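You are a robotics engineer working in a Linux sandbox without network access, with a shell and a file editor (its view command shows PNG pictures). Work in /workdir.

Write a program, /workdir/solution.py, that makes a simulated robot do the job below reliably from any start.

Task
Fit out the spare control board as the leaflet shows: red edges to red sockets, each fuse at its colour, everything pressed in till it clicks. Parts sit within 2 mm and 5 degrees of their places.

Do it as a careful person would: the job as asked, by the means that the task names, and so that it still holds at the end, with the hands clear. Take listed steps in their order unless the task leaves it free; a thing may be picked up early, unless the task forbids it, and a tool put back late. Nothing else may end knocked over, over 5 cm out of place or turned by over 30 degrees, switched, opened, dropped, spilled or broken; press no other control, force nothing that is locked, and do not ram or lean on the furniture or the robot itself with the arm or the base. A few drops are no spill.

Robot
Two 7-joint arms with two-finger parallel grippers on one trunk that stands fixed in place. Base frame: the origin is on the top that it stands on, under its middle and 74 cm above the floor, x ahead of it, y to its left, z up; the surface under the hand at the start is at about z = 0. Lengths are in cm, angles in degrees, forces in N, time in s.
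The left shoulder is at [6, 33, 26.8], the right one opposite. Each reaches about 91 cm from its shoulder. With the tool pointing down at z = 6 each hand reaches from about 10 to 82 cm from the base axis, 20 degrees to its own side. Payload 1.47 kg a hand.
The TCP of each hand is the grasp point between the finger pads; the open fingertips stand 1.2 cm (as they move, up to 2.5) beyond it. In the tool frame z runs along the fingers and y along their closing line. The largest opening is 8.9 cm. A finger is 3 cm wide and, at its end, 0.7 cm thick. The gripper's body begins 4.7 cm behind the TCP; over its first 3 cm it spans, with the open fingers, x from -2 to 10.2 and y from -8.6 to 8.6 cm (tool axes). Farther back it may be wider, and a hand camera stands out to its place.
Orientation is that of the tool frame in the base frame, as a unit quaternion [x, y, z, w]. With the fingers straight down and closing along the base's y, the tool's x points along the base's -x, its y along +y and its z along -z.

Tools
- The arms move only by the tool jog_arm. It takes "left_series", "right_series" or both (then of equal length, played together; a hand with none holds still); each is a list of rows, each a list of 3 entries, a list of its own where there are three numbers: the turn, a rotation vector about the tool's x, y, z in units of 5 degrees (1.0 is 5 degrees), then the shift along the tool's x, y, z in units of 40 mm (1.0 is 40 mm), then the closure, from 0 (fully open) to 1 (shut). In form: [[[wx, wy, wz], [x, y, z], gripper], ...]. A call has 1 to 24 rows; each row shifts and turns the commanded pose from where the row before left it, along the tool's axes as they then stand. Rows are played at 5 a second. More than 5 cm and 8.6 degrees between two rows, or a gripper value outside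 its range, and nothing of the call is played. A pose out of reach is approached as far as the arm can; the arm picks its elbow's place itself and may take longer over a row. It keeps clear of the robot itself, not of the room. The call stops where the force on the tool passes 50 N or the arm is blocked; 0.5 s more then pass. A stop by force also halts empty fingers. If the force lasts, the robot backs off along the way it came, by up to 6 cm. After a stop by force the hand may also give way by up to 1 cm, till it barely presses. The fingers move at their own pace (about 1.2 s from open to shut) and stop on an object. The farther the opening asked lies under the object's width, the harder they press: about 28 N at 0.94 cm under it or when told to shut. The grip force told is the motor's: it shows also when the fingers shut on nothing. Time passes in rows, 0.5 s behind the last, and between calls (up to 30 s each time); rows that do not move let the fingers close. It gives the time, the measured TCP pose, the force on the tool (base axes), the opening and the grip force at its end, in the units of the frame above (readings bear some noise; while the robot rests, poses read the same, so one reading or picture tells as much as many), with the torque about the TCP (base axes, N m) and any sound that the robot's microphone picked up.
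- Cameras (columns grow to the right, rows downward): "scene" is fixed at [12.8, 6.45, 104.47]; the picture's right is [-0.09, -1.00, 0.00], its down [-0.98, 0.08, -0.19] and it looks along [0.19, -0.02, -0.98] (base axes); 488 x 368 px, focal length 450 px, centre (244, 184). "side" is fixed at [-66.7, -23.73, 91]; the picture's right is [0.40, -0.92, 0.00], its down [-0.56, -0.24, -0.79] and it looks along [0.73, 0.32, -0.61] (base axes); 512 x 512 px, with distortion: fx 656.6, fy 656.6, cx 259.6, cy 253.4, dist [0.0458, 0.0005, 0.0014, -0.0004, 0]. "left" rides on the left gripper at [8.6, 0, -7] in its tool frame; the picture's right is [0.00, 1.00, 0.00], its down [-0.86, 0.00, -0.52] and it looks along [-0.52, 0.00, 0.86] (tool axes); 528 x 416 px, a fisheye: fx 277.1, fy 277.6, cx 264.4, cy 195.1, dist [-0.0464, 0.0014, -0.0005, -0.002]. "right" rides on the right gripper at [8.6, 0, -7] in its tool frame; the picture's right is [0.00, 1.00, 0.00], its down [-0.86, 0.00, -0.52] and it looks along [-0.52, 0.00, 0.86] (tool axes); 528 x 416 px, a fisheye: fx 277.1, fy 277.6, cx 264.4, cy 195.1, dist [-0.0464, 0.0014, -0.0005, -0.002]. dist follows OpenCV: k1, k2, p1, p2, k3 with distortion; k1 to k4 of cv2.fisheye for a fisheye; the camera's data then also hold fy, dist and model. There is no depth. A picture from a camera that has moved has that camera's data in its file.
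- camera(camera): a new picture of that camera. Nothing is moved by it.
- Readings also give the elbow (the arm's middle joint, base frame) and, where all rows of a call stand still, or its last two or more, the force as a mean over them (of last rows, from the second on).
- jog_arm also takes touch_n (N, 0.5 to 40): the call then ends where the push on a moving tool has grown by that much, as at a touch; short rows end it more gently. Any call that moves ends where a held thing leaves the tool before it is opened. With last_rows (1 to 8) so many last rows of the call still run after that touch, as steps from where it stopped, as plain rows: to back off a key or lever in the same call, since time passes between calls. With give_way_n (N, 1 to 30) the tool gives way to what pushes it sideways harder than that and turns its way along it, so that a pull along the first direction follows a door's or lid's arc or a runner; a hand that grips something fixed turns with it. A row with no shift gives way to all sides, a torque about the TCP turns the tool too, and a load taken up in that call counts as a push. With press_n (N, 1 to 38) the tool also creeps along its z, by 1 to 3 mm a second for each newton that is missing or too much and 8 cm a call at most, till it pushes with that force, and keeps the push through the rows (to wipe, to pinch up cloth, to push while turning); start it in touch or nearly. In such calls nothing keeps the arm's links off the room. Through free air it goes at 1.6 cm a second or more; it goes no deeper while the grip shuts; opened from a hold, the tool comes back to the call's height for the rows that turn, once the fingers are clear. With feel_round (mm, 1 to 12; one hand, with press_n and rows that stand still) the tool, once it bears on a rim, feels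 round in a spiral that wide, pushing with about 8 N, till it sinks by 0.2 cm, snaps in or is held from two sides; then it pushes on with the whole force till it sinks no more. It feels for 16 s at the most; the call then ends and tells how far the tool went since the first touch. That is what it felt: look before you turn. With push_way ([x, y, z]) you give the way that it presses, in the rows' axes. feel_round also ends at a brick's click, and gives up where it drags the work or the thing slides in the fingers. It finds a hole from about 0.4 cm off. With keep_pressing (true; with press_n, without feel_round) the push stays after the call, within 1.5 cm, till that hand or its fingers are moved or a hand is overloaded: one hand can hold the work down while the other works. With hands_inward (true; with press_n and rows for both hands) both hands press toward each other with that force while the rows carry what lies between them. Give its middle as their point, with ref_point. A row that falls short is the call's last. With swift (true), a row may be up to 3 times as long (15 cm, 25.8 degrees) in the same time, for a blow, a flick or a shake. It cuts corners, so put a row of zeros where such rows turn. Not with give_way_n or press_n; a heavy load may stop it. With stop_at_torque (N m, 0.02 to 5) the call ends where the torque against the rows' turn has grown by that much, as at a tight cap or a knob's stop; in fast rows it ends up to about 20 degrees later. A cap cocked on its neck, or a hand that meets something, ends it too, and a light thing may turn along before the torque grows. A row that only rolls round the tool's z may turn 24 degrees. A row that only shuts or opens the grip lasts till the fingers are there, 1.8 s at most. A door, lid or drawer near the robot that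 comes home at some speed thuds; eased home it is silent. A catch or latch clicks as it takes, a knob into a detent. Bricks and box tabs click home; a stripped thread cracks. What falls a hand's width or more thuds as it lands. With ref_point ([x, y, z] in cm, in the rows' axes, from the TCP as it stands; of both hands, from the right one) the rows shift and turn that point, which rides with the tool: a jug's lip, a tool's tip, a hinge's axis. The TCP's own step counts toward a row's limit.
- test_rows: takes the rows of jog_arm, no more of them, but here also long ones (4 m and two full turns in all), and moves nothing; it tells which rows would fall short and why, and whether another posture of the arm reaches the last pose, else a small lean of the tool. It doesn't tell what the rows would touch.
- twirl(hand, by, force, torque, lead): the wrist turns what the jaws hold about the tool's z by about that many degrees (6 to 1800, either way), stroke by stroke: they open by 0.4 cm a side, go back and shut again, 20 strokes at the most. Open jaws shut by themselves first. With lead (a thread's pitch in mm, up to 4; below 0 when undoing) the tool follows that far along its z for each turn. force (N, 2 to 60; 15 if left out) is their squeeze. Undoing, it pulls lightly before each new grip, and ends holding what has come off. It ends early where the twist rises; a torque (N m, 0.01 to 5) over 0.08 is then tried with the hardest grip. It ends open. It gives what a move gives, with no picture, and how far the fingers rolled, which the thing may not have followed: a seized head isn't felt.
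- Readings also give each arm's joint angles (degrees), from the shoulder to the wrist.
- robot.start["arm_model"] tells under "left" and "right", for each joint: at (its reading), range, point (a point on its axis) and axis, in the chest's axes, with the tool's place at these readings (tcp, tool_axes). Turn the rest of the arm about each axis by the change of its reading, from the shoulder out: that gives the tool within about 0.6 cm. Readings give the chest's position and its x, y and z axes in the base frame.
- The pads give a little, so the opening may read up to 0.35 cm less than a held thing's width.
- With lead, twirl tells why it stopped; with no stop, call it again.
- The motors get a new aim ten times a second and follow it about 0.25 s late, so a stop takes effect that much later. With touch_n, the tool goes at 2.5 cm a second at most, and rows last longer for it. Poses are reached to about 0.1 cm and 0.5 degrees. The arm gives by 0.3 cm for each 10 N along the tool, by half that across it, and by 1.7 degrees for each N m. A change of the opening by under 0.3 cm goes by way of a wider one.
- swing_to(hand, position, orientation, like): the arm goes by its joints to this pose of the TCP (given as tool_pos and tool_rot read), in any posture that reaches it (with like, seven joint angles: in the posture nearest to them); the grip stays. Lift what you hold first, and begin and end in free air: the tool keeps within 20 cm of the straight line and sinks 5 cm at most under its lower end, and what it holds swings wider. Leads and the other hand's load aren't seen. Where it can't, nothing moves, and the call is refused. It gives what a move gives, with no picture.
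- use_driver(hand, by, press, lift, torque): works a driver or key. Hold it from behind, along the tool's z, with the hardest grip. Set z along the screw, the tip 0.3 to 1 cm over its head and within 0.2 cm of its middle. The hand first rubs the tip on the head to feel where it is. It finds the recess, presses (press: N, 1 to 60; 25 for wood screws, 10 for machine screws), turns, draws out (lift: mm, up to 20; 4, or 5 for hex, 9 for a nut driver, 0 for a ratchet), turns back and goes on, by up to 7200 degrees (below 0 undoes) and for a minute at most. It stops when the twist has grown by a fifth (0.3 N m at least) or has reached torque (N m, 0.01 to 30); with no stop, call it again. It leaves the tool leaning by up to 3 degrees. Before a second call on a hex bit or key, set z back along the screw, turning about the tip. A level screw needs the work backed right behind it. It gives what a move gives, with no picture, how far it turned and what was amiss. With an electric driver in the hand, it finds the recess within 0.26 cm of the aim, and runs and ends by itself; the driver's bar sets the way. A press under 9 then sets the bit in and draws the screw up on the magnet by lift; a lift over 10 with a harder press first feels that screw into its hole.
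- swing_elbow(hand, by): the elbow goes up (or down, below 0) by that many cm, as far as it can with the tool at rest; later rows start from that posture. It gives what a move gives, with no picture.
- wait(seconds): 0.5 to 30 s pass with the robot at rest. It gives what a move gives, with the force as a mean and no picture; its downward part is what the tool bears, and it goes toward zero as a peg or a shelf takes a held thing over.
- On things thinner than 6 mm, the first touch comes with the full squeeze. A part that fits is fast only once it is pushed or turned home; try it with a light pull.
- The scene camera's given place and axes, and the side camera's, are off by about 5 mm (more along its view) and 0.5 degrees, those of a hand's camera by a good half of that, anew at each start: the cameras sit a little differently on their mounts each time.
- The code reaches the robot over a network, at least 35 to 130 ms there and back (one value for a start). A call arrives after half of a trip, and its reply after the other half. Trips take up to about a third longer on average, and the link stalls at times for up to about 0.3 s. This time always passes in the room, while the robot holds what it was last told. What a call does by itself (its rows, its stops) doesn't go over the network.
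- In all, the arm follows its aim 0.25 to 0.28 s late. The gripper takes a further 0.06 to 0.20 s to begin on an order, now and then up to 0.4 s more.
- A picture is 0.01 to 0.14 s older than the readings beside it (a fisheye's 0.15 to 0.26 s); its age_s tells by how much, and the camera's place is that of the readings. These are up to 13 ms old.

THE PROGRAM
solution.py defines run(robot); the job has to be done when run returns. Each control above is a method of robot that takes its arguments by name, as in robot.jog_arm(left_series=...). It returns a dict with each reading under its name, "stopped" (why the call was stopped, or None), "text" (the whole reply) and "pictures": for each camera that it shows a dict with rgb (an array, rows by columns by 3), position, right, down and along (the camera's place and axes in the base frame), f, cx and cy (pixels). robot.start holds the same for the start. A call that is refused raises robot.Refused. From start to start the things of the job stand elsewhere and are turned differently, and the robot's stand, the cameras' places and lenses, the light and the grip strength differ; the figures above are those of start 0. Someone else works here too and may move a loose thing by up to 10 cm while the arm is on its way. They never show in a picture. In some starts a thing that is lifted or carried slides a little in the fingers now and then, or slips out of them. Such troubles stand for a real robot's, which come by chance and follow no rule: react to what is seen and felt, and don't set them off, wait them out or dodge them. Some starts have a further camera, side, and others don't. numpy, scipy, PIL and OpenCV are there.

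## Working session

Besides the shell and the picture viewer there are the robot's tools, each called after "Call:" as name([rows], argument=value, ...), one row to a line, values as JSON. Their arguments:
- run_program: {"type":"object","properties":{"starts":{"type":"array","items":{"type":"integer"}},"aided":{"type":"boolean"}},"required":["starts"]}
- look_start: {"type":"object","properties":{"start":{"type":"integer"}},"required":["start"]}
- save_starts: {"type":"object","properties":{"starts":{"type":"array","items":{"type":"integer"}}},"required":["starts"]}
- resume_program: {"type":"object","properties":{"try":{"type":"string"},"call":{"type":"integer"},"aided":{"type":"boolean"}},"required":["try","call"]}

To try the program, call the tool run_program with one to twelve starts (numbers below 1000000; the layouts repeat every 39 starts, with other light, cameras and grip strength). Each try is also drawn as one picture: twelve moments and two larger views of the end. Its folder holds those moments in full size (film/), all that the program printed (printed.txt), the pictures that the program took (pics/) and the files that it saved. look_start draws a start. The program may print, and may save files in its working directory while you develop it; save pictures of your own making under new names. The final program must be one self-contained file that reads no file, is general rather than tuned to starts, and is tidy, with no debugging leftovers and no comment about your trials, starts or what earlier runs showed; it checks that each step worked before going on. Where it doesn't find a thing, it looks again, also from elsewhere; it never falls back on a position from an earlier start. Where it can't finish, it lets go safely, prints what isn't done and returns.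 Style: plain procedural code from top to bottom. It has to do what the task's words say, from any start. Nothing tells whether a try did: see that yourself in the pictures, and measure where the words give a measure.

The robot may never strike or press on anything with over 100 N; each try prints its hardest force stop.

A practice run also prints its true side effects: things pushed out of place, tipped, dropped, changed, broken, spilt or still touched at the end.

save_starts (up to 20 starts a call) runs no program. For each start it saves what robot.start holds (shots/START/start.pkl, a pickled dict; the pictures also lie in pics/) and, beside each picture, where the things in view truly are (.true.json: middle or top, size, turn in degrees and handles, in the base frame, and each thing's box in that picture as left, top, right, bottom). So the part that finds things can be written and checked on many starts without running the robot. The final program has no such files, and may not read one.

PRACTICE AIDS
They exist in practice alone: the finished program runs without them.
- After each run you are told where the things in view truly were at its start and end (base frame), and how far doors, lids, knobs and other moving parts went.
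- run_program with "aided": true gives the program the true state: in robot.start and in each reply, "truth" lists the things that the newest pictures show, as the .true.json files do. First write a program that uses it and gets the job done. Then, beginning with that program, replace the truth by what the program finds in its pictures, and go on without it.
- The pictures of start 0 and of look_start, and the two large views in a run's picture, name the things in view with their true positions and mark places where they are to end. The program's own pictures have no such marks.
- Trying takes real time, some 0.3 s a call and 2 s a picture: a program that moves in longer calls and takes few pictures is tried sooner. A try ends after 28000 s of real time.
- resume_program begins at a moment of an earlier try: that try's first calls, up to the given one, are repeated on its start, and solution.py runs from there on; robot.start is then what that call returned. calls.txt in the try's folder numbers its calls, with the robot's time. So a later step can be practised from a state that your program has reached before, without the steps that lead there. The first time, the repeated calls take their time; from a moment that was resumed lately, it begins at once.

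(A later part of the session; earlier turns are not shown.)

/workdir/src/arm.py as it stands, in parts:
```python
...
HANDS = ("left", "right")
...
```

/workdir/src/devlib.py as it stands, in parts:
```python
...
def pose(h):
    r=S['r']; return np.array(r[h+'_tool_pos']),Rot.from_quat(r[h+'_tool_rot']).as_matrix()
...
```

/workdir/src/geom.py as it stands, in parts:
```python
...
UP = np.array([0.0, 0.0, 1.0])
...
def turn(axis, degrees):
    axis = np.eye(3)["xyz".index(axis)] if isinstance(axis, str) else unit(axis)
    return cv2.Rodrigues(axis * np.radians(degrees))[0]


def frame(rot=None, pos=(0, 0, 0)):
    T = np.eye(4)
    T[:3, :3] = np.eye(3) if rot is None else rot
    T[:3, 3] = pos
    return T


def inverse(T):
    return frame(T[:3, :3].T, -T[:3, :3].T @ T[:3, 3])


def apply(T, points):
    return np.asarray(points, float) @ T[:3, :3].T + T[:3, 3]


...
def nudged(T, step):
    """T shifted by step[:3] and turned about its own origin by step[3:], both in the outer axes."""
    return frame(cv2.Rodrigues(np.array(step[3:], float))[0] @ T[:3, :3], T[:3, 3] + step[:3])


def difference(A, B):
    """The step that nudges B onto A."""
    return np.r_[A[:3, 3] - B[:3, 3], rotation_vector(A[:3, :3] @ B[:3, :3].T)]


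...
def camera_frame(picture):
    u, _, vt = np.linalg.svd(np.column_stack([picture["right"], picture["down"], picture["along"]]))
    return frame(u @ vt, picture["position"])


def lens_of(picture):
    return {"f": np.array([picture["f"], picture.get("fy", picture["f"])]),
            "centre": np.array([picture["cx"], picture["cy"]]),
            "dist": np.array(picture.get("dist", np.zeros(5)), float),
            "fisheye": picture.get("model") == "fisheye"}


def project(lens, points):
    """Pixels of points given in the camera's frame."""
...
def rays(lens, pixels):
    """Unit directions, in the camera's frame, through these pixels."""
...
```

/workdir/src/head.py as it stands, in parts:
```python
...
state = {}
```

View /workdir/tmp/a.png

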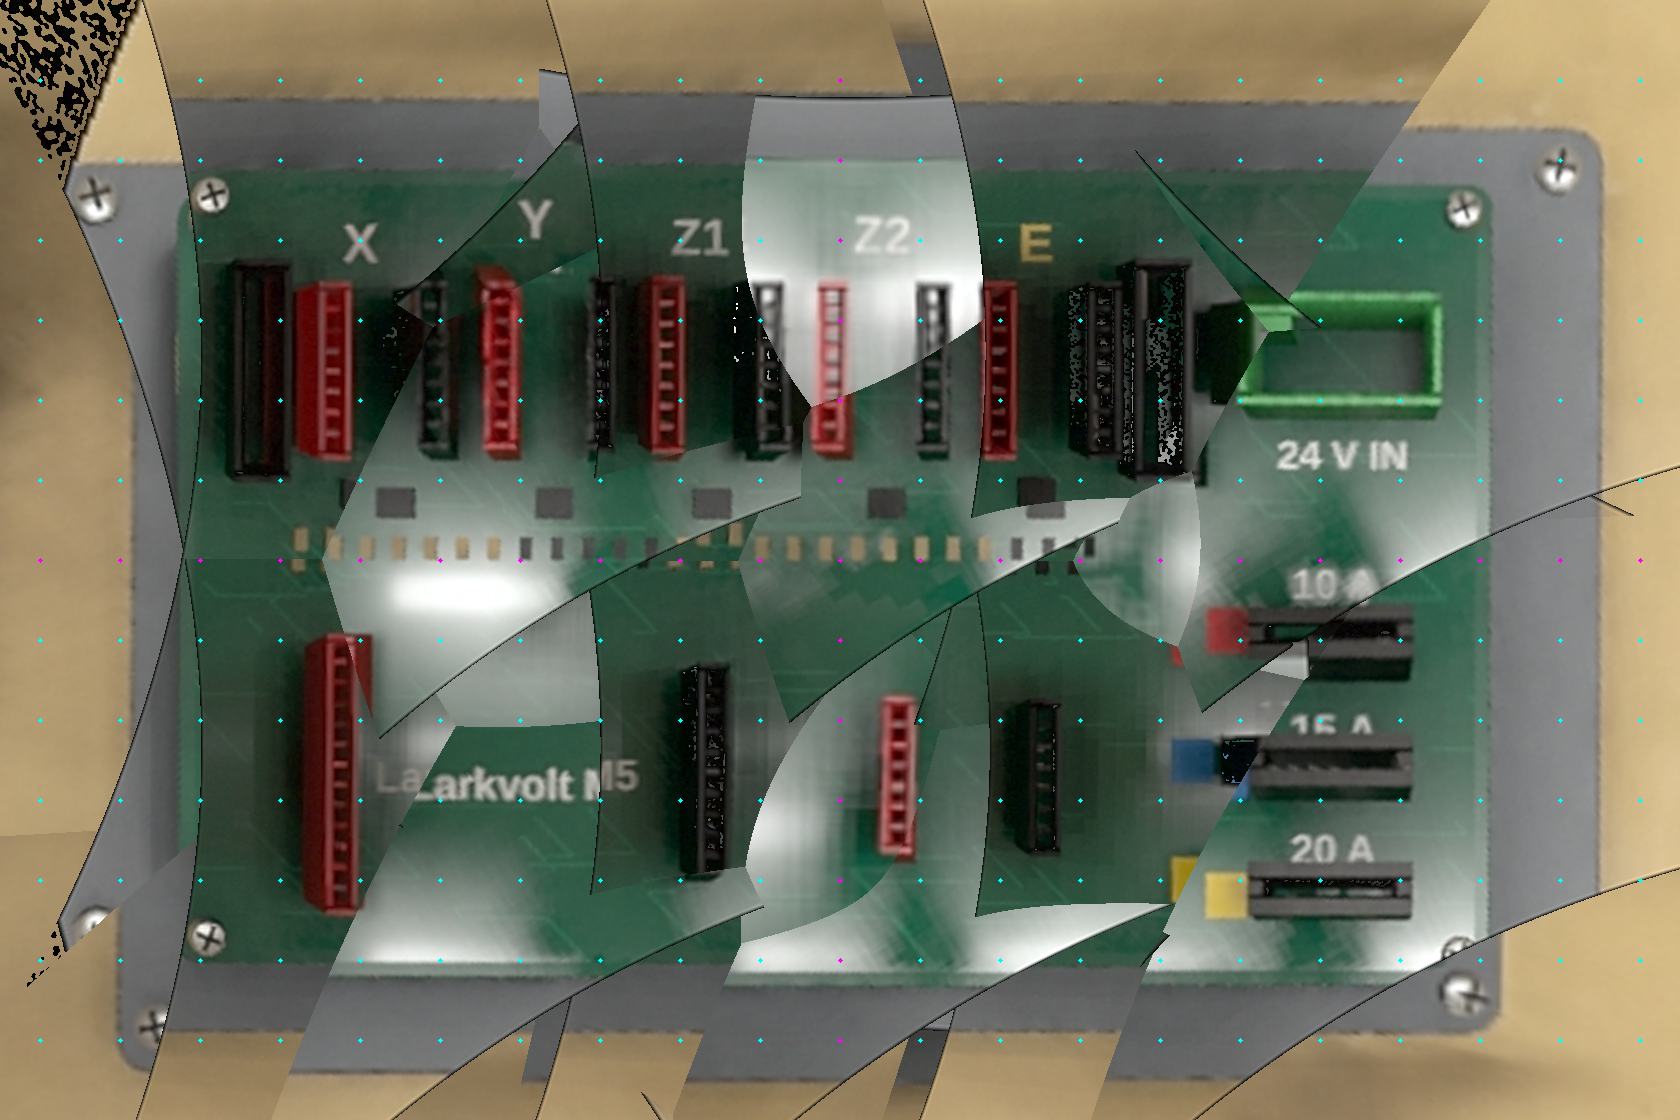

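```bash
cd /workdir; cat > src/vision.py <<'E'
# ---------------------------------------------------------------- fitting box models to pictures

FAR = np.float32(1e4)
SIGNS = np.array([[x, y, z] for x in (0, 1) for y in (0, 1) for z in (0, 1)])
FACE_NORMALS = np.repeat(np.eye(3), 2, 0) * np.tile([-1, 1], 3)[:, None]


def make_model(boxes):
    """A drawable model from rows of (material, x0, x1, y0, y1, z0, z1)."""
    spans = np.array([box[1:] for box in boxes], float).reshape(-1, 3, 2)
    lo, hi = spans.min(2), spans.max(2)
    names = sorted({box[0] for box in boxes})
    return {"lo": lo, "hi": hi, "corners": lo[:, None] + SIGNS * (hi - lo)[:, None],
            "bounds": (lo.min(0), hi.max(0)), "names": names,
            "material": np.array([names.index(box[0]) for box in boxes]),
            "colours": np.array([COLOURS[name] for name in names], float)}


def bounding_corners(model):
    lo, hi = model["bounds"]
    return lo + SIGNS * (hi - lo)


def middle_of(model):
    return sum(model["bounds"]) / 2


def blur(image, sigma):
    return cv2.GaussianBlur(image, (0, 0), sigma, borderType=cv2.BORDER_REPLICATE).reshape(image.shape)


def sample_rays(view, density):
    """Rays (3, rows, columns) through the whole picture; staggered, so that straight edges fall evenly."""
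    cache = state.setdefault("rays", {})
    key = (view["name"], density)
    if key not in cache:
        v, u = np.indices((int(view["rgb"].shape[0] * density), int(view["rgb"].shape[1] * density)))
        pixels = np.dstack([u + (v * 0.618) % 1, v + (u * 0.618) % 1]) / density - 0.5
        cache[key] = np.ascontiguousarray(rays(view["lens"], pixels).transpose(2, 0, 1), np.float32)
    return cache[key]


def window_round(view, points, pad):
    """The pixel box (left, top, right, bottom) that holds these points, or None if they are out of view."""
    local = apply(inverse(view["camera"]), points)
    pixels = project(view["lens"], np.vstack([local, (local + local[::-1][np.argsort(local[:, 0])]) / 2]))
    size = np.array(view["rgb"].shape[1::-1])
    lo = np.clip(np.floor((pixels.min(0) - pad) / 2) * 2, 0, size).astype(int)
    hi = np.clip(np.ceil((pixels.max(0) + pad) / 2) * 2, 0, size).astype(int)
    return (*lo, *hi) if (hi - lo).min() >= 12 and local[:, 2].max() > 1 else None


def cast(model, T, view, window, density):
    """Depth and box number for each ray of the window; also the rays and their origin in the model's frame."""
    left, top, right, bottom = (int(edge * density) for edge in window)
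    camera = inverse(T) @ view["camera"]
    along = np.tensordot(camera[:3, :3].astype(np.float32), sample_rays(view, density)[:, top:bottom, left:right], 1)
    reciprocal = 1 / (along + np.float32(1e-12))
    local = apply(inverse(camera), model["corners"])
    pixels = (project(view["lens"], local) + 0.5) * density - [left, top]
    span = (pixels.max(1) - pixels.min(1)).max(1, keepdims=True)
    pad = 1.5 + span * span / (1000 * density)
    size = [right - left, bottom - top]
    first = np.clip(pixels.min(1) - pad, 0, size).astype(int)
    last = np.clip(pixels.max(1) + pad + 1, 0, size).astype(int)
    lo = (model["lo"] - camera[:3, 3]).astype(np.float32)[..., None, None]
    hi = (model["hi"] - camera[:3, 3]).astype(np.float32)[..., None, None]
    depth = np.full(size[::-1], FAR)
    number = np.full(size[::-1], -1, np.int32)
    for i in np.flatnonzero((last > first).all(1) & (local[..., 2].max(1) > 0.5)):
        area = np.s_[first[i, 1]:last[i, 1], first[i, 0]:last[i, 0]]
        a, b = lo[i] * reciprocal[(slice(None),) + area], hi[i] * reciprocal[(slice(None),) + area]
        enter = np.minimum(a, b).max(0)
        hit = (enter < np.maximum(a, b).min(0)) & (enter < depth[area]) & (enter > 0)
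        np.copyto(depth[area], enter, where=hit)
        number[area][hit] = i
    return depth, number, along, camera[:3, 3].astype(np.float32)


def make_patch(view, model, T, pad, screens=()):
    """The piece of a view round a model, with the (model, pose) pairs that may hide some of it."""
    window = window_round(view, apply(T, bounding_corners(model)), pad)
    if window is None:
        return None
    return {"view": view, "window": window, "screens": list(screens) + view["fingers"], "layers": {}}


def patch_layer(patch, scale, density):
    """The patch's pixels at a scale, their weights, and the depth of what may hide the model."""
    if (scale, density) not in patch["layers"]:
        view, (left, top, right, bottom) = patch["view"], patch["window"]
        size = (int((right - left) * scale), int((bottom - top) * scale))
        image = cv2.resize(view["rgb"][top:bottom, left:right], size, interpolation=cv2.INTER_AREA)
        usable = cv2.resize(view["usable"][top:bottom, left:right], size, interpolation=cv2.INTER_AREA)
        depth = np.full((size[1] * density, size[0] * density), FAR)
        for model, T in patch["screens"]:
            depth = np.minimum(depth, cast(model, T, view, patch["window"], scale * density)[0])
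        patch["layers"][scale, density] = image, usable, depth
    return patch["layers"][scale, density]


def colour_priors(model, T, groups, up):
    """Expected colour of each (material, face) group, and how firmly it is held: shade and gloss are loose."""
    albedo = model["colours"][groups // 6]
    facing = FACE_NORMALS[groups % 6] @ T[:3, :3].T @ up
    expected = albedo * (0.74 + 0.26 * facing)[:, None]
    gloss = np.where(facing > 0.6, 0.5, 0.07) + 0.6 * (np.ptp(albedo, axis=1) < 0.1 * albedo.max(1)) * albedo[:, 0]
    spread = (0.4 ** 2 * albedo[:, :, None] * albedo[:, None, :] + (gloss ** 2)[:, None, None]
              + 0.06 ** 2 * np.eye(3))
    return expected, 0.06 ** 2 * np.linalg.inv(spread)


def compare(model, T, patch, level, slopes=True):
    """Draws the model into the patch in the best fitting colours and tells how well that matches.

    Gives the cost with and without the model, and the normal equations for a nudge about the model's origin.
    """
    scale, density, sigma, sharpen = level
    view = patch["view"]
    image, usable, screen = patch_layer(patch, scale, density)
    height, width = usable.shape
    depth, number, along, origin = cast(model, T, view, patch["window"], scale * density)
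    hit = (number >= 0) & (depth < screen + 0.1)
    if hit.sum() < 6:
        return None
    shrink = lambda a: cv2.resize(a.astype(np.float32), (width, height), interpolation=cv2.INTER_AREA)
    hidden = cv2.dilate(shrink((number >= 0) & ~hit), np.ones((3, 3), np.uint8))
    mask = (usable * (hidden < 0.1))[..., None]
    boxes, direction = number[hit], along[:, hit].T
    entry = (np.where(direction > 0, model["lo"][boxes], model["hi"][boxes]) - origin) / (direction + 1e-12)
    axis = entry.argmax(1)
    faces = 2 * axis + (direction[np.arange(len(axis)), axis] < 0)
    groups, members = np.unique(model["material"][boxes] * 6 + faces, return_inverse=True)
    count = len(groups)
    label = np.full(hit.shape, count)
    label[hit] = members
    rows, columns = np.nonzero(hit)
    cover = np.bincount(((rows // density) * width + columns // density) * count + members,
                        minlength=height * width * count).reshape(height, width, count)
    cover = cover.astype(np.float32) / density ** 2
    outside = (cv2.dilate(shrink(number >= 0), np.ones((3, 3), np.uint8)) < 0.05) * usable + 1e-5
    outside = np.dstack([image * outside[..., None], outside]).astype(np.float32)
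    behind = blur(outside, 2.0) + 0.02 * cv2.blur(outside, (21, 21))
    behind = behind[..., :3] / behind[..., 3:]

    def filtered(layers, own):
        layers = blur(blur(layers, own) * mask if own else layers * mask, sigma)
        return (layers - sharpen * blur(layers, 2.0)).reshape(height * width, -1)

    lens_blur = 0.62 * scale
    empty = 1 - blur(cover.sum(2), lens_blur)[..., None]
    target, basis = filtered(image - empty * behind, 0), filtered(cover, lens_blur)
    expected, firmness = colour_priors(model, T, groups, view["up"])
    firmness = firmness * (0.5 * (basis ** 2).sum(0) + 0.02)[:, None, None]
    prior = np.zeros((count, 3, count, 3))
    prior[np.arange(count), :, np.arange(count), :] = firmness
    prior = prior.reshape(3 * count, 3 * count)
    tolerance = 0.22 * (1 - 0.65 * sharpen)
    weight = np.ones((height * width, 1), np.float32)
    for _ in range(2):
        system = np.kron(basis.T @ (basis * weight), np.eye(3)) + prior
        colours = np.linalg.solve(system, (basis.T @ (target * weight)).ravel() + prior @ expected.ravel())
        residual = target - basis @ colours.reshape(-1, 3).astype(np.float32)
        squared = (residual ** 2).sum(1, keepdims=True) / tolerance ** 2
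        weight = 1 / np.sqrt(1 + squared)
    off = colours - expected.ravel()
    plain = (filtered(image - behind, 0) ** 2).sum(1) / tolerance ** 2
    whole = blur(image, sigma) - blur(blur(image, sigma), 2.0)
    result = {"cost": float(2 * (np.sqrt(1 + squared) - 1).sum() + off @ prior @ off / tolerance ** 2),
              "plain": float(2 * (np.sqrt(1 + plain) - 1).sum()), "area": float((cover * mask).sum()),
              "colours": colours.reshape(-1, 3), "groups": groups, "residual": residual, "cover": cover,
              "behind": behind, "weight": weight, "mask": mask}
    if not slopes:
        return result

    palette = np.vstack([colours.reshape(-1, 3), np.zeros(3)]).astype(np.float32)
    to_camera = inverse(view["camera"]) @ T
    change = np.zeros((height * width, 18), np.float32)
    for axis, (down, right) in enumerate(((0, 1), (1, 0))):
        rows, columns = np.nonzero(label[down:, right:] != label[:label.shape[0] - down, :label.shape[1] - right])
        pair = (rows, columns), (rows + down, columns + right)
        shades = [palette[label[at]] + (label[at] == count)[:, None] * behind[at[0] // density, at[1] // density]
                  for at in pair]
        second = depth[pair[1]] < depth[pair[0]]
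        at = rows + down * second, columns + right * second
        point = origin + along[:, at[0], at[1]].T * depth[at][:, None]
        local = apply(to_camera, point)
        moved = project(view["lens"], local[:, None] + 0.01 * np.vstack([np.zeros(3), view["camera"][:3, :3]]))
        flow = (moved[:, 1:, axis] - moved[:, :1, axis]) * (100 * scale)
        flow = np.hstack([flow, np.cross(point @ T[:3, :3].T, flow)])
        values = ((shades[0] - shades[1])[:, :, None] * flow[:, None, :] / (2 * density)).reshape(-1, 18)
        for at in pair:
            np.add.at(change, (at[0] // density) * width + at[1] // density, values.astype(np.float32))
    J = filtered(change.reshape(height, width, 18), lens_blur).reshape(-1, 3, 6)
    weighted = (J * weight[:, :, None]).reshape(-1, 6)
    coupling = (basis.T @ weighted.reshape(-1, 18)).reshape(3 * count, 6)
    result["H"] = (weighted.T @ J.reshape(-1, 6) - coupling.T @ np.linalg.solve(system, coupling)) / tolerance ** 2
    result["g"] = weighted.T @ residual.ravel() / tolerance ** 2
    return result


# Levels of detail: picture scale, rays per pixel and side, extra blur, and how much of the smooth part is dropped.
ROUGH, MEDIUM, FINE = (0.5, 1, 1.3, 0.0), (0.5, 2, 0.7, 0.6), (1, 2, 0.6, 0.95)


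def firmness_of(shift, degrees):
    """Information matrix for these standard deviations (one number or one per axis)."""
    return np.diag(1 / np.r_[np.broadcast_to(shift, 3), np.radians(np.broadcast_to(degrees, 3))] ** 2)


def refine(model, T, patches, levels, anchor=None):
    """Gauss-Newton on the pose. anchor is (pose, information): what is known beforehand.

    Gives the pose, the last comparison of each patch, and the information about the pose.
    """
    damping = firmness_of(0.8, 25)
    results, H = [], np.zeros((6, 6))
    for level, rounds in levels:
        for _ in range(rounds):
            results = [r for r in (compare(model, T, patch, level) for patch in patches) if r]
            if not results:
                return T, results, H
            H, g = sum(r["H"] for r in results), sum(r["g"] for r in results)
            pull = (anchor[1], anchor[1] @ difference(anchor[0], T)) if anchor else (0, 0)
            step = 1.3 * np.linalg.solve(H + pull[0] + damping, g + pull[1])
            T = nudged(T, step)
            if step @ H @ step < 0.0003 * sum(r["plain"] for r in results):
                break
    return T, results, H
E
cat > src/pmodels.py <<'E'
COLOURS = {"blue": (0.14,0.2,0.7), "gold": (0.7,0.47,0.06), "white": (0.7,0.7,0.68), "red": (0.68,0.14,0.14), "black": (0.1,0.1,0.1),
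 "pin": (0.55,0.4,0.15), "steel": (0.65,0.65,0.65), "green": (0.2,0.58,0.25), "purple": (0.25,0.17,0.45), "orange": (0.7,0.28,0.07),
 "yellow": (0.8,0.65,0.1), "sky": (0.13,0.42,0.72), "pcb": (0.1,0.32,0.2), "plate": (0.38,0.39,0.41), "grey": (0.56,0.56,0.57), "tan": (0.62,0.52,0.35), "chip":(.16,.16,.16),"void":(.03,.03,.03)}
def block(m,x,y,w,d,z0,z1): return (m,x-w/2,x+w/2,y-d/2,y+d/2,z0,z1)
def row(n,pitch): return (np.arange(n)-(n-1)/2)*pitch
def header(m,x,y,n,z,h,pw): return [block(m,x,y,.25,n*.254,z,z+h)]+[block('pin',x,y+d,pw,pw,0,z) for d in row(n,.254)]
def ring(m,x,y,w,d,wx,wy,z0,z1):
    return [block(m,x+s*(w-wx)/2,y,wx,d,z0,z1) for s in(-1,1)]+[block(m,x,y+s*(d-wy)/2,w,wy,z0,z1) for s in(-1,1)]
def m_driver(p,c='blue'):
    return header('red',-.635,0,8,p['zh'],p['zp']-p['zh'],p['pw'])+header('black',.635,0,8,p['zh'],p['zp']-p['zh'],p['pw'])+[block('white',0,0,p['w'],p['d'],p['zp'],p['zt']),('red',-p['w']/2,p['rx'],-p['d']/2,p['d']/2,p['zt'],p['zt']+.005),
      block('black',0,0,.5,.5,p['zt'],p['zb']),block(c,0,0,p['hw'],p['hd'],p['zb'],p['zf'])]+[block(c,x,0,p['ft'],p['hd'],p['zf'],p['h']) for x in row(5,(p['hw']-p['ft'])/4)]
def m_fuse(p,c='red'):
    return [block(c,0,0,p['w'],p['t'],p['z'],p['h'])]+[block('steel',s*p['bx'],0,p['bw'],p['bt'],0,p['z']) for s in(-1,1)]
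def m_terminal(p):
    return [block('green',0,0,p['w'],p['d'],p['z'],p['h']),('green',p['nx'],p['pw']/2,-p['pd']/2,p['pd']/2,0,p['z']),('green',-p['pw']/2,p['nx'],-p['pd']/2,p['ny'],0,p['z'])]+\
      [block('black',x,-p['d']/2,p['hw'],.01,p['h0'],p['h1']) for x in row(4,p['pitch'])]+[block('steel',x,p['sy'],p['sw'],p['sw'],p['h'],p['h']+.01) for x in row(4,p['pitch'])]
def m_radio(p):
    return header('red',-p['hx'],p['hy'],7,p['zh'],p['zp']-p['zh'],.06)+header('black',p['hx'],p['hy'],7,p['zh'],p['zp']-p['zh'],.06)+[block('black',0,0,p['w'],p['d'],p['zp'],p['zt']),('red',-p['w']/2,p['rx'],-p['d']/2,p['d']/2,p['zt'],p['zt']+.005),block('steel',0,p['cy'],p['cw'],p['cd'],p['zt'],p['h'])]
def m_host(p):
    return header('red',-p['hx'],0,13,p['zh'],p['zp']-p['zh'],.06)+header('black',p['hx'],0,10,p['zh'],p['zp']-p['zh'],.06)+[block('purple',0,0,p['w'],p['d'],p['zp'],p['zt']),('red',-p['w']/2,p['rx'],-p['d']/2,p['d']/2,p['zt'],p['zt']+.005),
      block('steel',p['cx'],0,p['hw'],p['hd'],p['zb'],p['zf'])]+[block('steel',p['cx']+x,0,p['ft'],p['hd'],p['zf'],p['h']) for x in row(11,(p['hw']-p['ft'])/10)]
def m_fan(p):
    b=[block('orange',0,0,p['w'],p['d'],p['z0'],p['z1'])]
    for s in(-1,1): b+=[block('orange',s*p['lx'],0,p['lw'],p['ld'],p['lz'],p['z0']),block('orange',s*p['tx'],0,p['tw'],p['td'],0,p['lz']),block('black',s*p['fx'],0,p['fw'],p['fw'],p['z1'],p['h'])]
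    return b
def socket(m,x,y,n,p):
    d=n*.254+p['sd']
    return ring(m,x,y,p['sw'],d,p['wall'],p['wall'],p['z'],p['zs'])+[block(m,x,y+k,p['sw'],p['rib'],p['z'],p['zs']-.005) for k in row(n-1,.254)]
def m_board(p):
    z=p['z']
    b=[block('plate',0,p['ply'],p['pw'],p['pd'],0,p['pz']),block('pcb',0,0,p['w'],p['d'],z-.16,z)]
    for x in p['dx']+row(5,p['dp']): b+=socket('red',x-.635,p['dy'],8,p)+socket('black',x+.635,p['dy'],8,p)+[block('chip',x,p['cy'],p['cw'],p['cd'],z,z+.03)]
    b+=socket('red',p['hx']-p['hs'],p['hy'],13,p)+socket('black',p['hx']+p['hs'],p['hy'],10,p)
    b+=socket('red',p['rx']-p['rs'],p['ry'],7,p)+socket('black',p['rx']+p['rs'],p['ry'],7,p)
    for s in(-1,1): b+=ring('black',p['ax']+s*p['as'],p['ay'],p['aw'],p['ad'],p['awall'],p['awall'],z,p['az'])
    b+=ring('green',p['tx'],p['ty'],p['tw'],p['td'],p['twall'],p['twall'],z,p['tz'])+[('green',p['tx']-p['tw']/2,p['kx'],p['ky'],p['ty']+p['td']/2,z,p['kz'])]
    for y,c in zip(p['fy']+row(3,p['fp']),('yellow','sky','red')):
        b+=ring('black',p['fx'],y,p['fw'],p['fd'],p['fwx'],p['fwy'],z,p['fz'])+[block(c,p['mx'],y,p['mw'],p['mw'],z,z+.01)]
    for i,x in enumerate(p['qx']+row(26,p['qp'])): b.append(block('tan' if i<7 or 12<=i<22 else 'chip',x,p['qy'],p['qw'],p['qd'],z,z+.04))
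    return b
def m_dholder(p):
    return [block('grey',0,0,17,11,0,.6)]+[block('grey',p[f'x{i}'],p['ya'] if i<3 else p['yb'],p['w'],p['d'],.6,1.4) for i in range(5)]
def m_mholder(p):
    b=[block('grey',0,0,17,11,0,.6),block('grey',p['hx'],p['hy'],p['hw'],p['hd'],.6,1.4),block('grey',p['rx'],p['ry'],p['rw'],p['rd'],.6,1.4)]
    for x in p['fx']+row(3,p['fp']): b+=ring('grey',x,p['fy'],p['fw'],p['fd'],.2,p['fwy'],.6,p['fz'])
    return b
P0=dict(driver=dict(zh=.6,zp=.85,zt=1.01,pw=.06,w=1.52,d=2.03,rx=-.52,zb=1.1,zf=1.3,hw=1.1,hd=1.4,ft=.09,h=2.2),
 fuse=dict(w=1.9,t=.5,z=.65,h=1.8,bx=.465,bw=.52,bt=.07),
 terminal=dict(w=2.3,d=1.3,z=.9,h=2.3,pw=2.0,pd=.95,nx=-.55,ny=.2,hw=.3,h0=1.2,h1=1.65,pitch=.508,sy=.15,sw=.27),
 radio=dict(hx=.9,hy=0,zh=.6,zp=.85,zt=1.01,w=2.1,d=2.8,rx=-.8,cy=-.35,cw=1.5,cd=1.7,h=1.4),
 host=dict(hx=2.3,zh=.6,zp=.85,zt=1.01,w=5.5,d=4,rx=-2.45,cx=0,hw=3.3,hd=3,zb=1.1,zf=1.3,ft=.1,h=2.1),
 fan=dict(w=11.9,d=4.2,z0=2.7,z1=3.0,lx=5.6,lw=.7,ld=4.1,lz=.7,tx=5.6,tw=.3,td=2.3,fx=2.5,fw=4,h=4),
 board=dict(z=1.42,zs=2.25,pw=19,pd=13,pz=.4,ply=0,w=16.4,d=10.2,sd=.12,sw=.4,wall=.09,rib=.06,dx=-1.5,dp=2.07,dy=2.4,cy=.7,cw=.5,cd=.4,hx=-3.95,hs=2.3,hy=-2.65,rx=1.62,rs=.9,ry=-2.7,
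   ax=-1.55,ay=2.38,aw=.7,ad=2.7,awall=.13,az=2.25,tx=6.28,ty=2.57,tw=2.45,td=1.5,twall=.15,tz=2.3,kx=5.7,ky=2.85,kz=2.25,fx=6.12,fy=-2.5,fp=1.6,fw=2.0,fd=.6,fwx=.2,fwy=.2,fz=2.1,mx=4.7,mw=.55,qx=-1.7,qp=.4,qy=.1,qw=.16,qd=.28,**{'as':5.62}),
 dholder=dict(x0=-5.5,x1=0,x2=5.5,x3=-2.75,x4=2.75,ya=-2.8,yb=2.8,w=.9,d=1.6),
 mholder=dict(hx=-4,hy=2.5,hw=4.2,hd=3,rx=4.5,ry=2.5,rw=1.5,rd=2,fx=2,fp=4,fy=-3,fw=2.2,fd=.7,fwy=.25,fz=1.4))
E
cat > src/views.py <<'E'
TABLE_COLOUR = np.array([0.75, 0.6, 0.38])


def finger_tip(gap):
    """How far the fingertips stand beyond the TCP at this opening."""
    return np.sqrt(5.47 ** 2 - (gap / 2 - 0.9) ** 2) - 2.97


def finger_boxes(gap):
    tip, boxes = finger_tip(gap), []
    for side in (-1, 1):
        inner = side * gap / 2
        boxes += [("black", -1.6, 1.6, inner, inner + side * 0.62, tip - 4.0, tip),
                  ("black", -0.8, 0.8, inner, inner + side * 1.3, tip - 5.0, tip - 0.7),
                  ("black", -1.7, 1.7, inner, inner + side * 2.6, tip - 8.0, tip - 4.0)]
    return boxes


def light_of(rgb, usable):
    """Colour and strength of the light, judged by the bench top."""
    pixels = rgb[::4, ::4][usable[::4, ::4] > 0]
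    red, green, blue = (pixels + 0.01).T
    wood = (red > 0.25) & (green / red > 0.62) & (green / red < 0.95) & (blue / green > 0.42) & (blue / green < 0.76)
    if wood.sum() < 50:
        return np.ones(3)
    bright = pixels[wood][red[wood] >= np.median(red[wood])]
    return np.median(bright, 0) / TABLE_COLOUR


def make_view(name, picture, readings):
    rgb = picture["rgb"].astype(np.float32) / 255
    view = {"name": name, "lens": lens_of(picture), "rgb": rgb, "nominal": camera_frame(picture), "up": UP,
            "fingers": [], "usable": np.ones(rgb.shape[:2], np.float32)}
    view["camera"] = view["nominal"] @ state["mount"].get(name, np.eye(4))
    if name in HANDS:
        view["tool"] = frame(Rotation.from_quat(readings[name + "_tool_rot"]).as_matrix(), readings[name + "_tool_pos"])
        view["gap"] = readings[name + "_finger_gap"]
        view["fingers"] = [(make_model(finger_boxes(view["gap"])), view["tool"])]
        along = sample_rays(view, 1)
        view["usable"] = ((along[2] > 0.52) & (along[1] < 0.62 * along[2])).astype(np.float32)
    view["rgb"] = (rgb / light_of(rgb, view["usable"])).astype(np.float32)
    return view
E
cat > tmp/lab.py <<'E'
import os; os.environ['OMP_NUM_THREADS']=os.environ['OPENBLAS_NUM_THREADS']='1'
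import sys,glob,pickle,time,json
for f in 'head geom arm pmodels vision views'.split(): exec(open(f'/workdir/src/{f}.py').read())
cv2.setNumThreads(1)
np.set_printoptions(precision=3,suppress=True,linewidth=200)
state['mount']={}
def load(f):
    d=pickle.load(open(f,'rb')); v=make_view(d['cam'],d['pic'],d['r']); v['file']=f; return v
def show(model,T,patch,size=None):
    r=compare(model,T,patch,FINE,False); im=patch_layer(patch,1,2)[0]
    if r is None: return (np.zeros((size,size*3,3),np.uint8))
    syn=blur((r['cover']@r['colours']+(1-r['cover'].sum(2))[...,None]*r['behind']).astype(np.float32),.62)*r['mask']
    o=np.hstack([im,syn,.5+3*r['residual'].reshape(im.shape)])
    o=(np.clip(o,0,1)**.8*255).astype(np.uint8)[::-1,::-1,::-1]
    if size:
        k=size/max(im.shape[:2]); o=cv2.resize(o,None,fx=k,fy=k,interpolation=cv2.INTER_CUBIC)[:size,:3*size]
        o=cv2.copyMakeBorder(o,0,size-o.shape[0],0,3*size-o.shape[1],0)
    return o
def sheet(ims,cols,out='tmp/a.png'):
    ims=list(ims)
    while len(ims)%cols: ims.append(ims[0]*0)
    cv2.imwrite(out,np.vstack([np.hstack(ims[i:i+cols]) for i in range(0,len(ims),cols)]))
E
cat > tmp/f1.py <<'E'
exec(open('tmp/lab.py').read())
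state['mount']['left']=nudged(np.eye(4),np.load('tmp/mountL0.npy'))
V=[load(f) for f in sorted(glob.glob('runs/006_start0/*_board.pkl'))]
m=make_model(m_board(P0['board'])); B=frame(turn('z',-135),[34.3,16.6,0]); ims=[]
for i in (0,1,6,12):
    t=time.time(); p=make_patch(V[i],m,B,10)
    T,res,H=refine(m,B,[p],[(ROUGH,6),(MEDIUM,6),(FINE,5)])
    print(difference(T,B),res[0]['cost'],res[0]['plain'],np.sqrt(np.diag(np.linalg.inv(H))),time.time()-t); ims.append(show(m,T,p,560))
sheet(ims[1:],1)
E
python3 tmp/f1.py
```

```text
Traceback (most recent call last):
  File "/workdir/tmp/f1.py", line 3, in <module>
    V=[load(f) for f in sorted(glob.glob('runs/006_start0/*_board.pkl'))]
       ~~~~^^^
  File "<string>", line 8, in load
  File "<string>", line 36, in make_view
KeyError: 'left_tool_rot'
```

View /workdir/tmp/a.png

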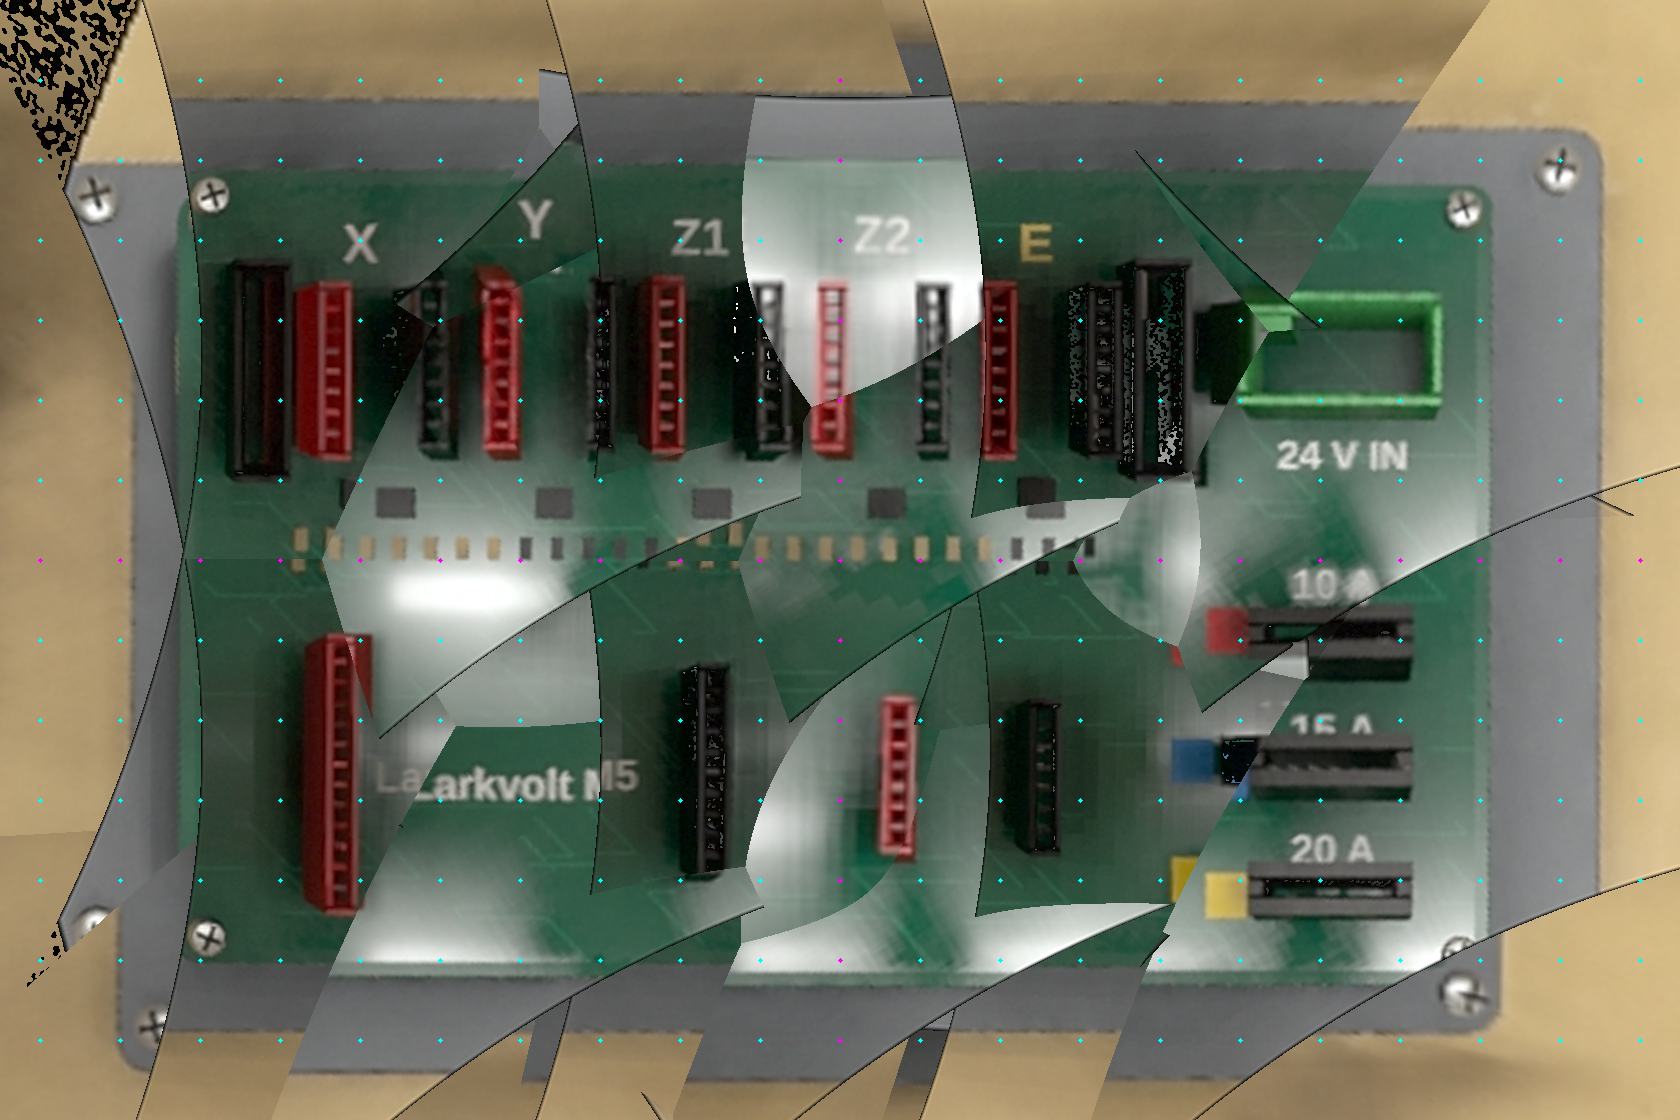

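```bash
cd /workdir && ls -la . src tmp | head -120
```

```text
.:
total 60
drwxr-xr-x  8 agent agent  4096 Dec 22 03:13 .
drwxr-xr-x 22 root  root   4096 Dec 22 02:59 ..
drwxr-xr-x  2 agent agent  4096 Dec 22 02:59 pics
drwxr-xr-x  6 agent agent  4096 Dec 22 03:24 runs
drwxr-xr-x 42 agent agent  4096 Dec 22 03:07 shots
-rw-r--r--  1 agent agent 23643 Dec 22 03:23 solution.py
drwxr-xr-x  2 agent agent  4096 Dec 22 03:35 src
drwxr-xr-x  3 agent agent  4096 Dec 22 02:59 start0
drwxr-xr-x  2 agent agent  4096 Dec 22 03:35 tmp

src:
total 88
drwxr-xr-x 2 agent agent  4096 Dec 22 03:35 .
drwxr-xr-x 8 agent agent  4096 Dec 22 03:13 ..
-rw-r--r-- 1 agent agent 12575 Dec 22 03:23 arm.py
-rw-r--r-- 1 agent agent  2504 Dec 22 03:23 dev2.py
-rw-r--r-- 1 agent agent  3248 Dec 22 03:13 devlib.py
-rw-r--r-- 1 agent agent   841 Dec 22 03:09 e1.py
-rw-r--r-- 1 agent agent  1432 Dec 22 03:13 e2.py
-rw-r--r-- 1 agent agent   822 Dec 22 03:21 e3.py
-rw-r--r-- 1 agent agent  1671 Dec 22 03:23 e4.py
-rw-r--r-- 1 agent agent  3257 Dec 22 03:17 geom.py
-rw-r--r-- 1 agent agent    88 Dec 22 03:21 head.py
-rw-r--r-- 1 agent agent  3548 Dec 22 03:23 motion.py
-rw-r--r-- 1 agent agent  5744 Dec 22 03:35 pmodels.py
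-rw-r--r-- 1 agent agent  1907 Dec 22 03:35 views.py
-rw-r--r-- 1 agent agent 12343 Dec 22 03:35 vision.py

tmp:
total 17112
drwxr-xr-x 2 agent agent    4096 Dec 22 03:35 .
drwxr-xr-x 8 agent agent    4096 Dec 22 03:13 ..
-rw-r--r-- 1 agent agent 1965853 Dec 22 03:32 a.png
-rw-r--r-- 1 agent agent 2896124 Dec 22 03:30 b.png
-rw-r--r-- 1 agent agent 3180802 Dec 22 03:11 c.png
-rw-r--r-- 1 agent agent    1446 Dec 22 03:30 crop.py
-rw-r--r-- 1 agent agent     531 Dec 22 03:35 f1.py
-rw-r--r-- 1 agent agent    1248 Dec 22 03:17 k1.py
-rw-r--r-- 1 agent agent    1102 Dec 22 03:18 k2.py
-rw-r--r-- 1 agent agent    1106 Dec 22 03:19 k3.py
-rw-r--r-- 1 agent agent    1228 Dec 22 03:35 lab.py
-rw-r--r-- 1 agent agent     440 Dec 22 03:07 m.py
-rw-r--r-- 1 agent agent     774 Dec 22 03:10 mont.py
-rw-r--r-- 1 agent agent     176 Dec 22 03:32 mountL0.npy
-rw-r--r-- 1 agent agent    2725 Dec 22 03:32 o1.py
-rw-r--r-- 1 agent agent 2345989 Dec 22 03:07 scenes0.png
-rw-r--r-- 1 agent agent 2329591 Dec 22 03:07 scenes10.png
-rw-r--r-- 1 agent agent 2338344 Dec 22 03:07 scenes20.png
-rw-r--r-- 1 agent agent 2303217 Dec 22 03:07 scenes30.png
-rw-r--r-- 1 agent agent     979 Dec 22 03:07 t.py
-rw-r--r-- 1 agent agent   97199 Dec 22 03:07 truth.pkl
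```

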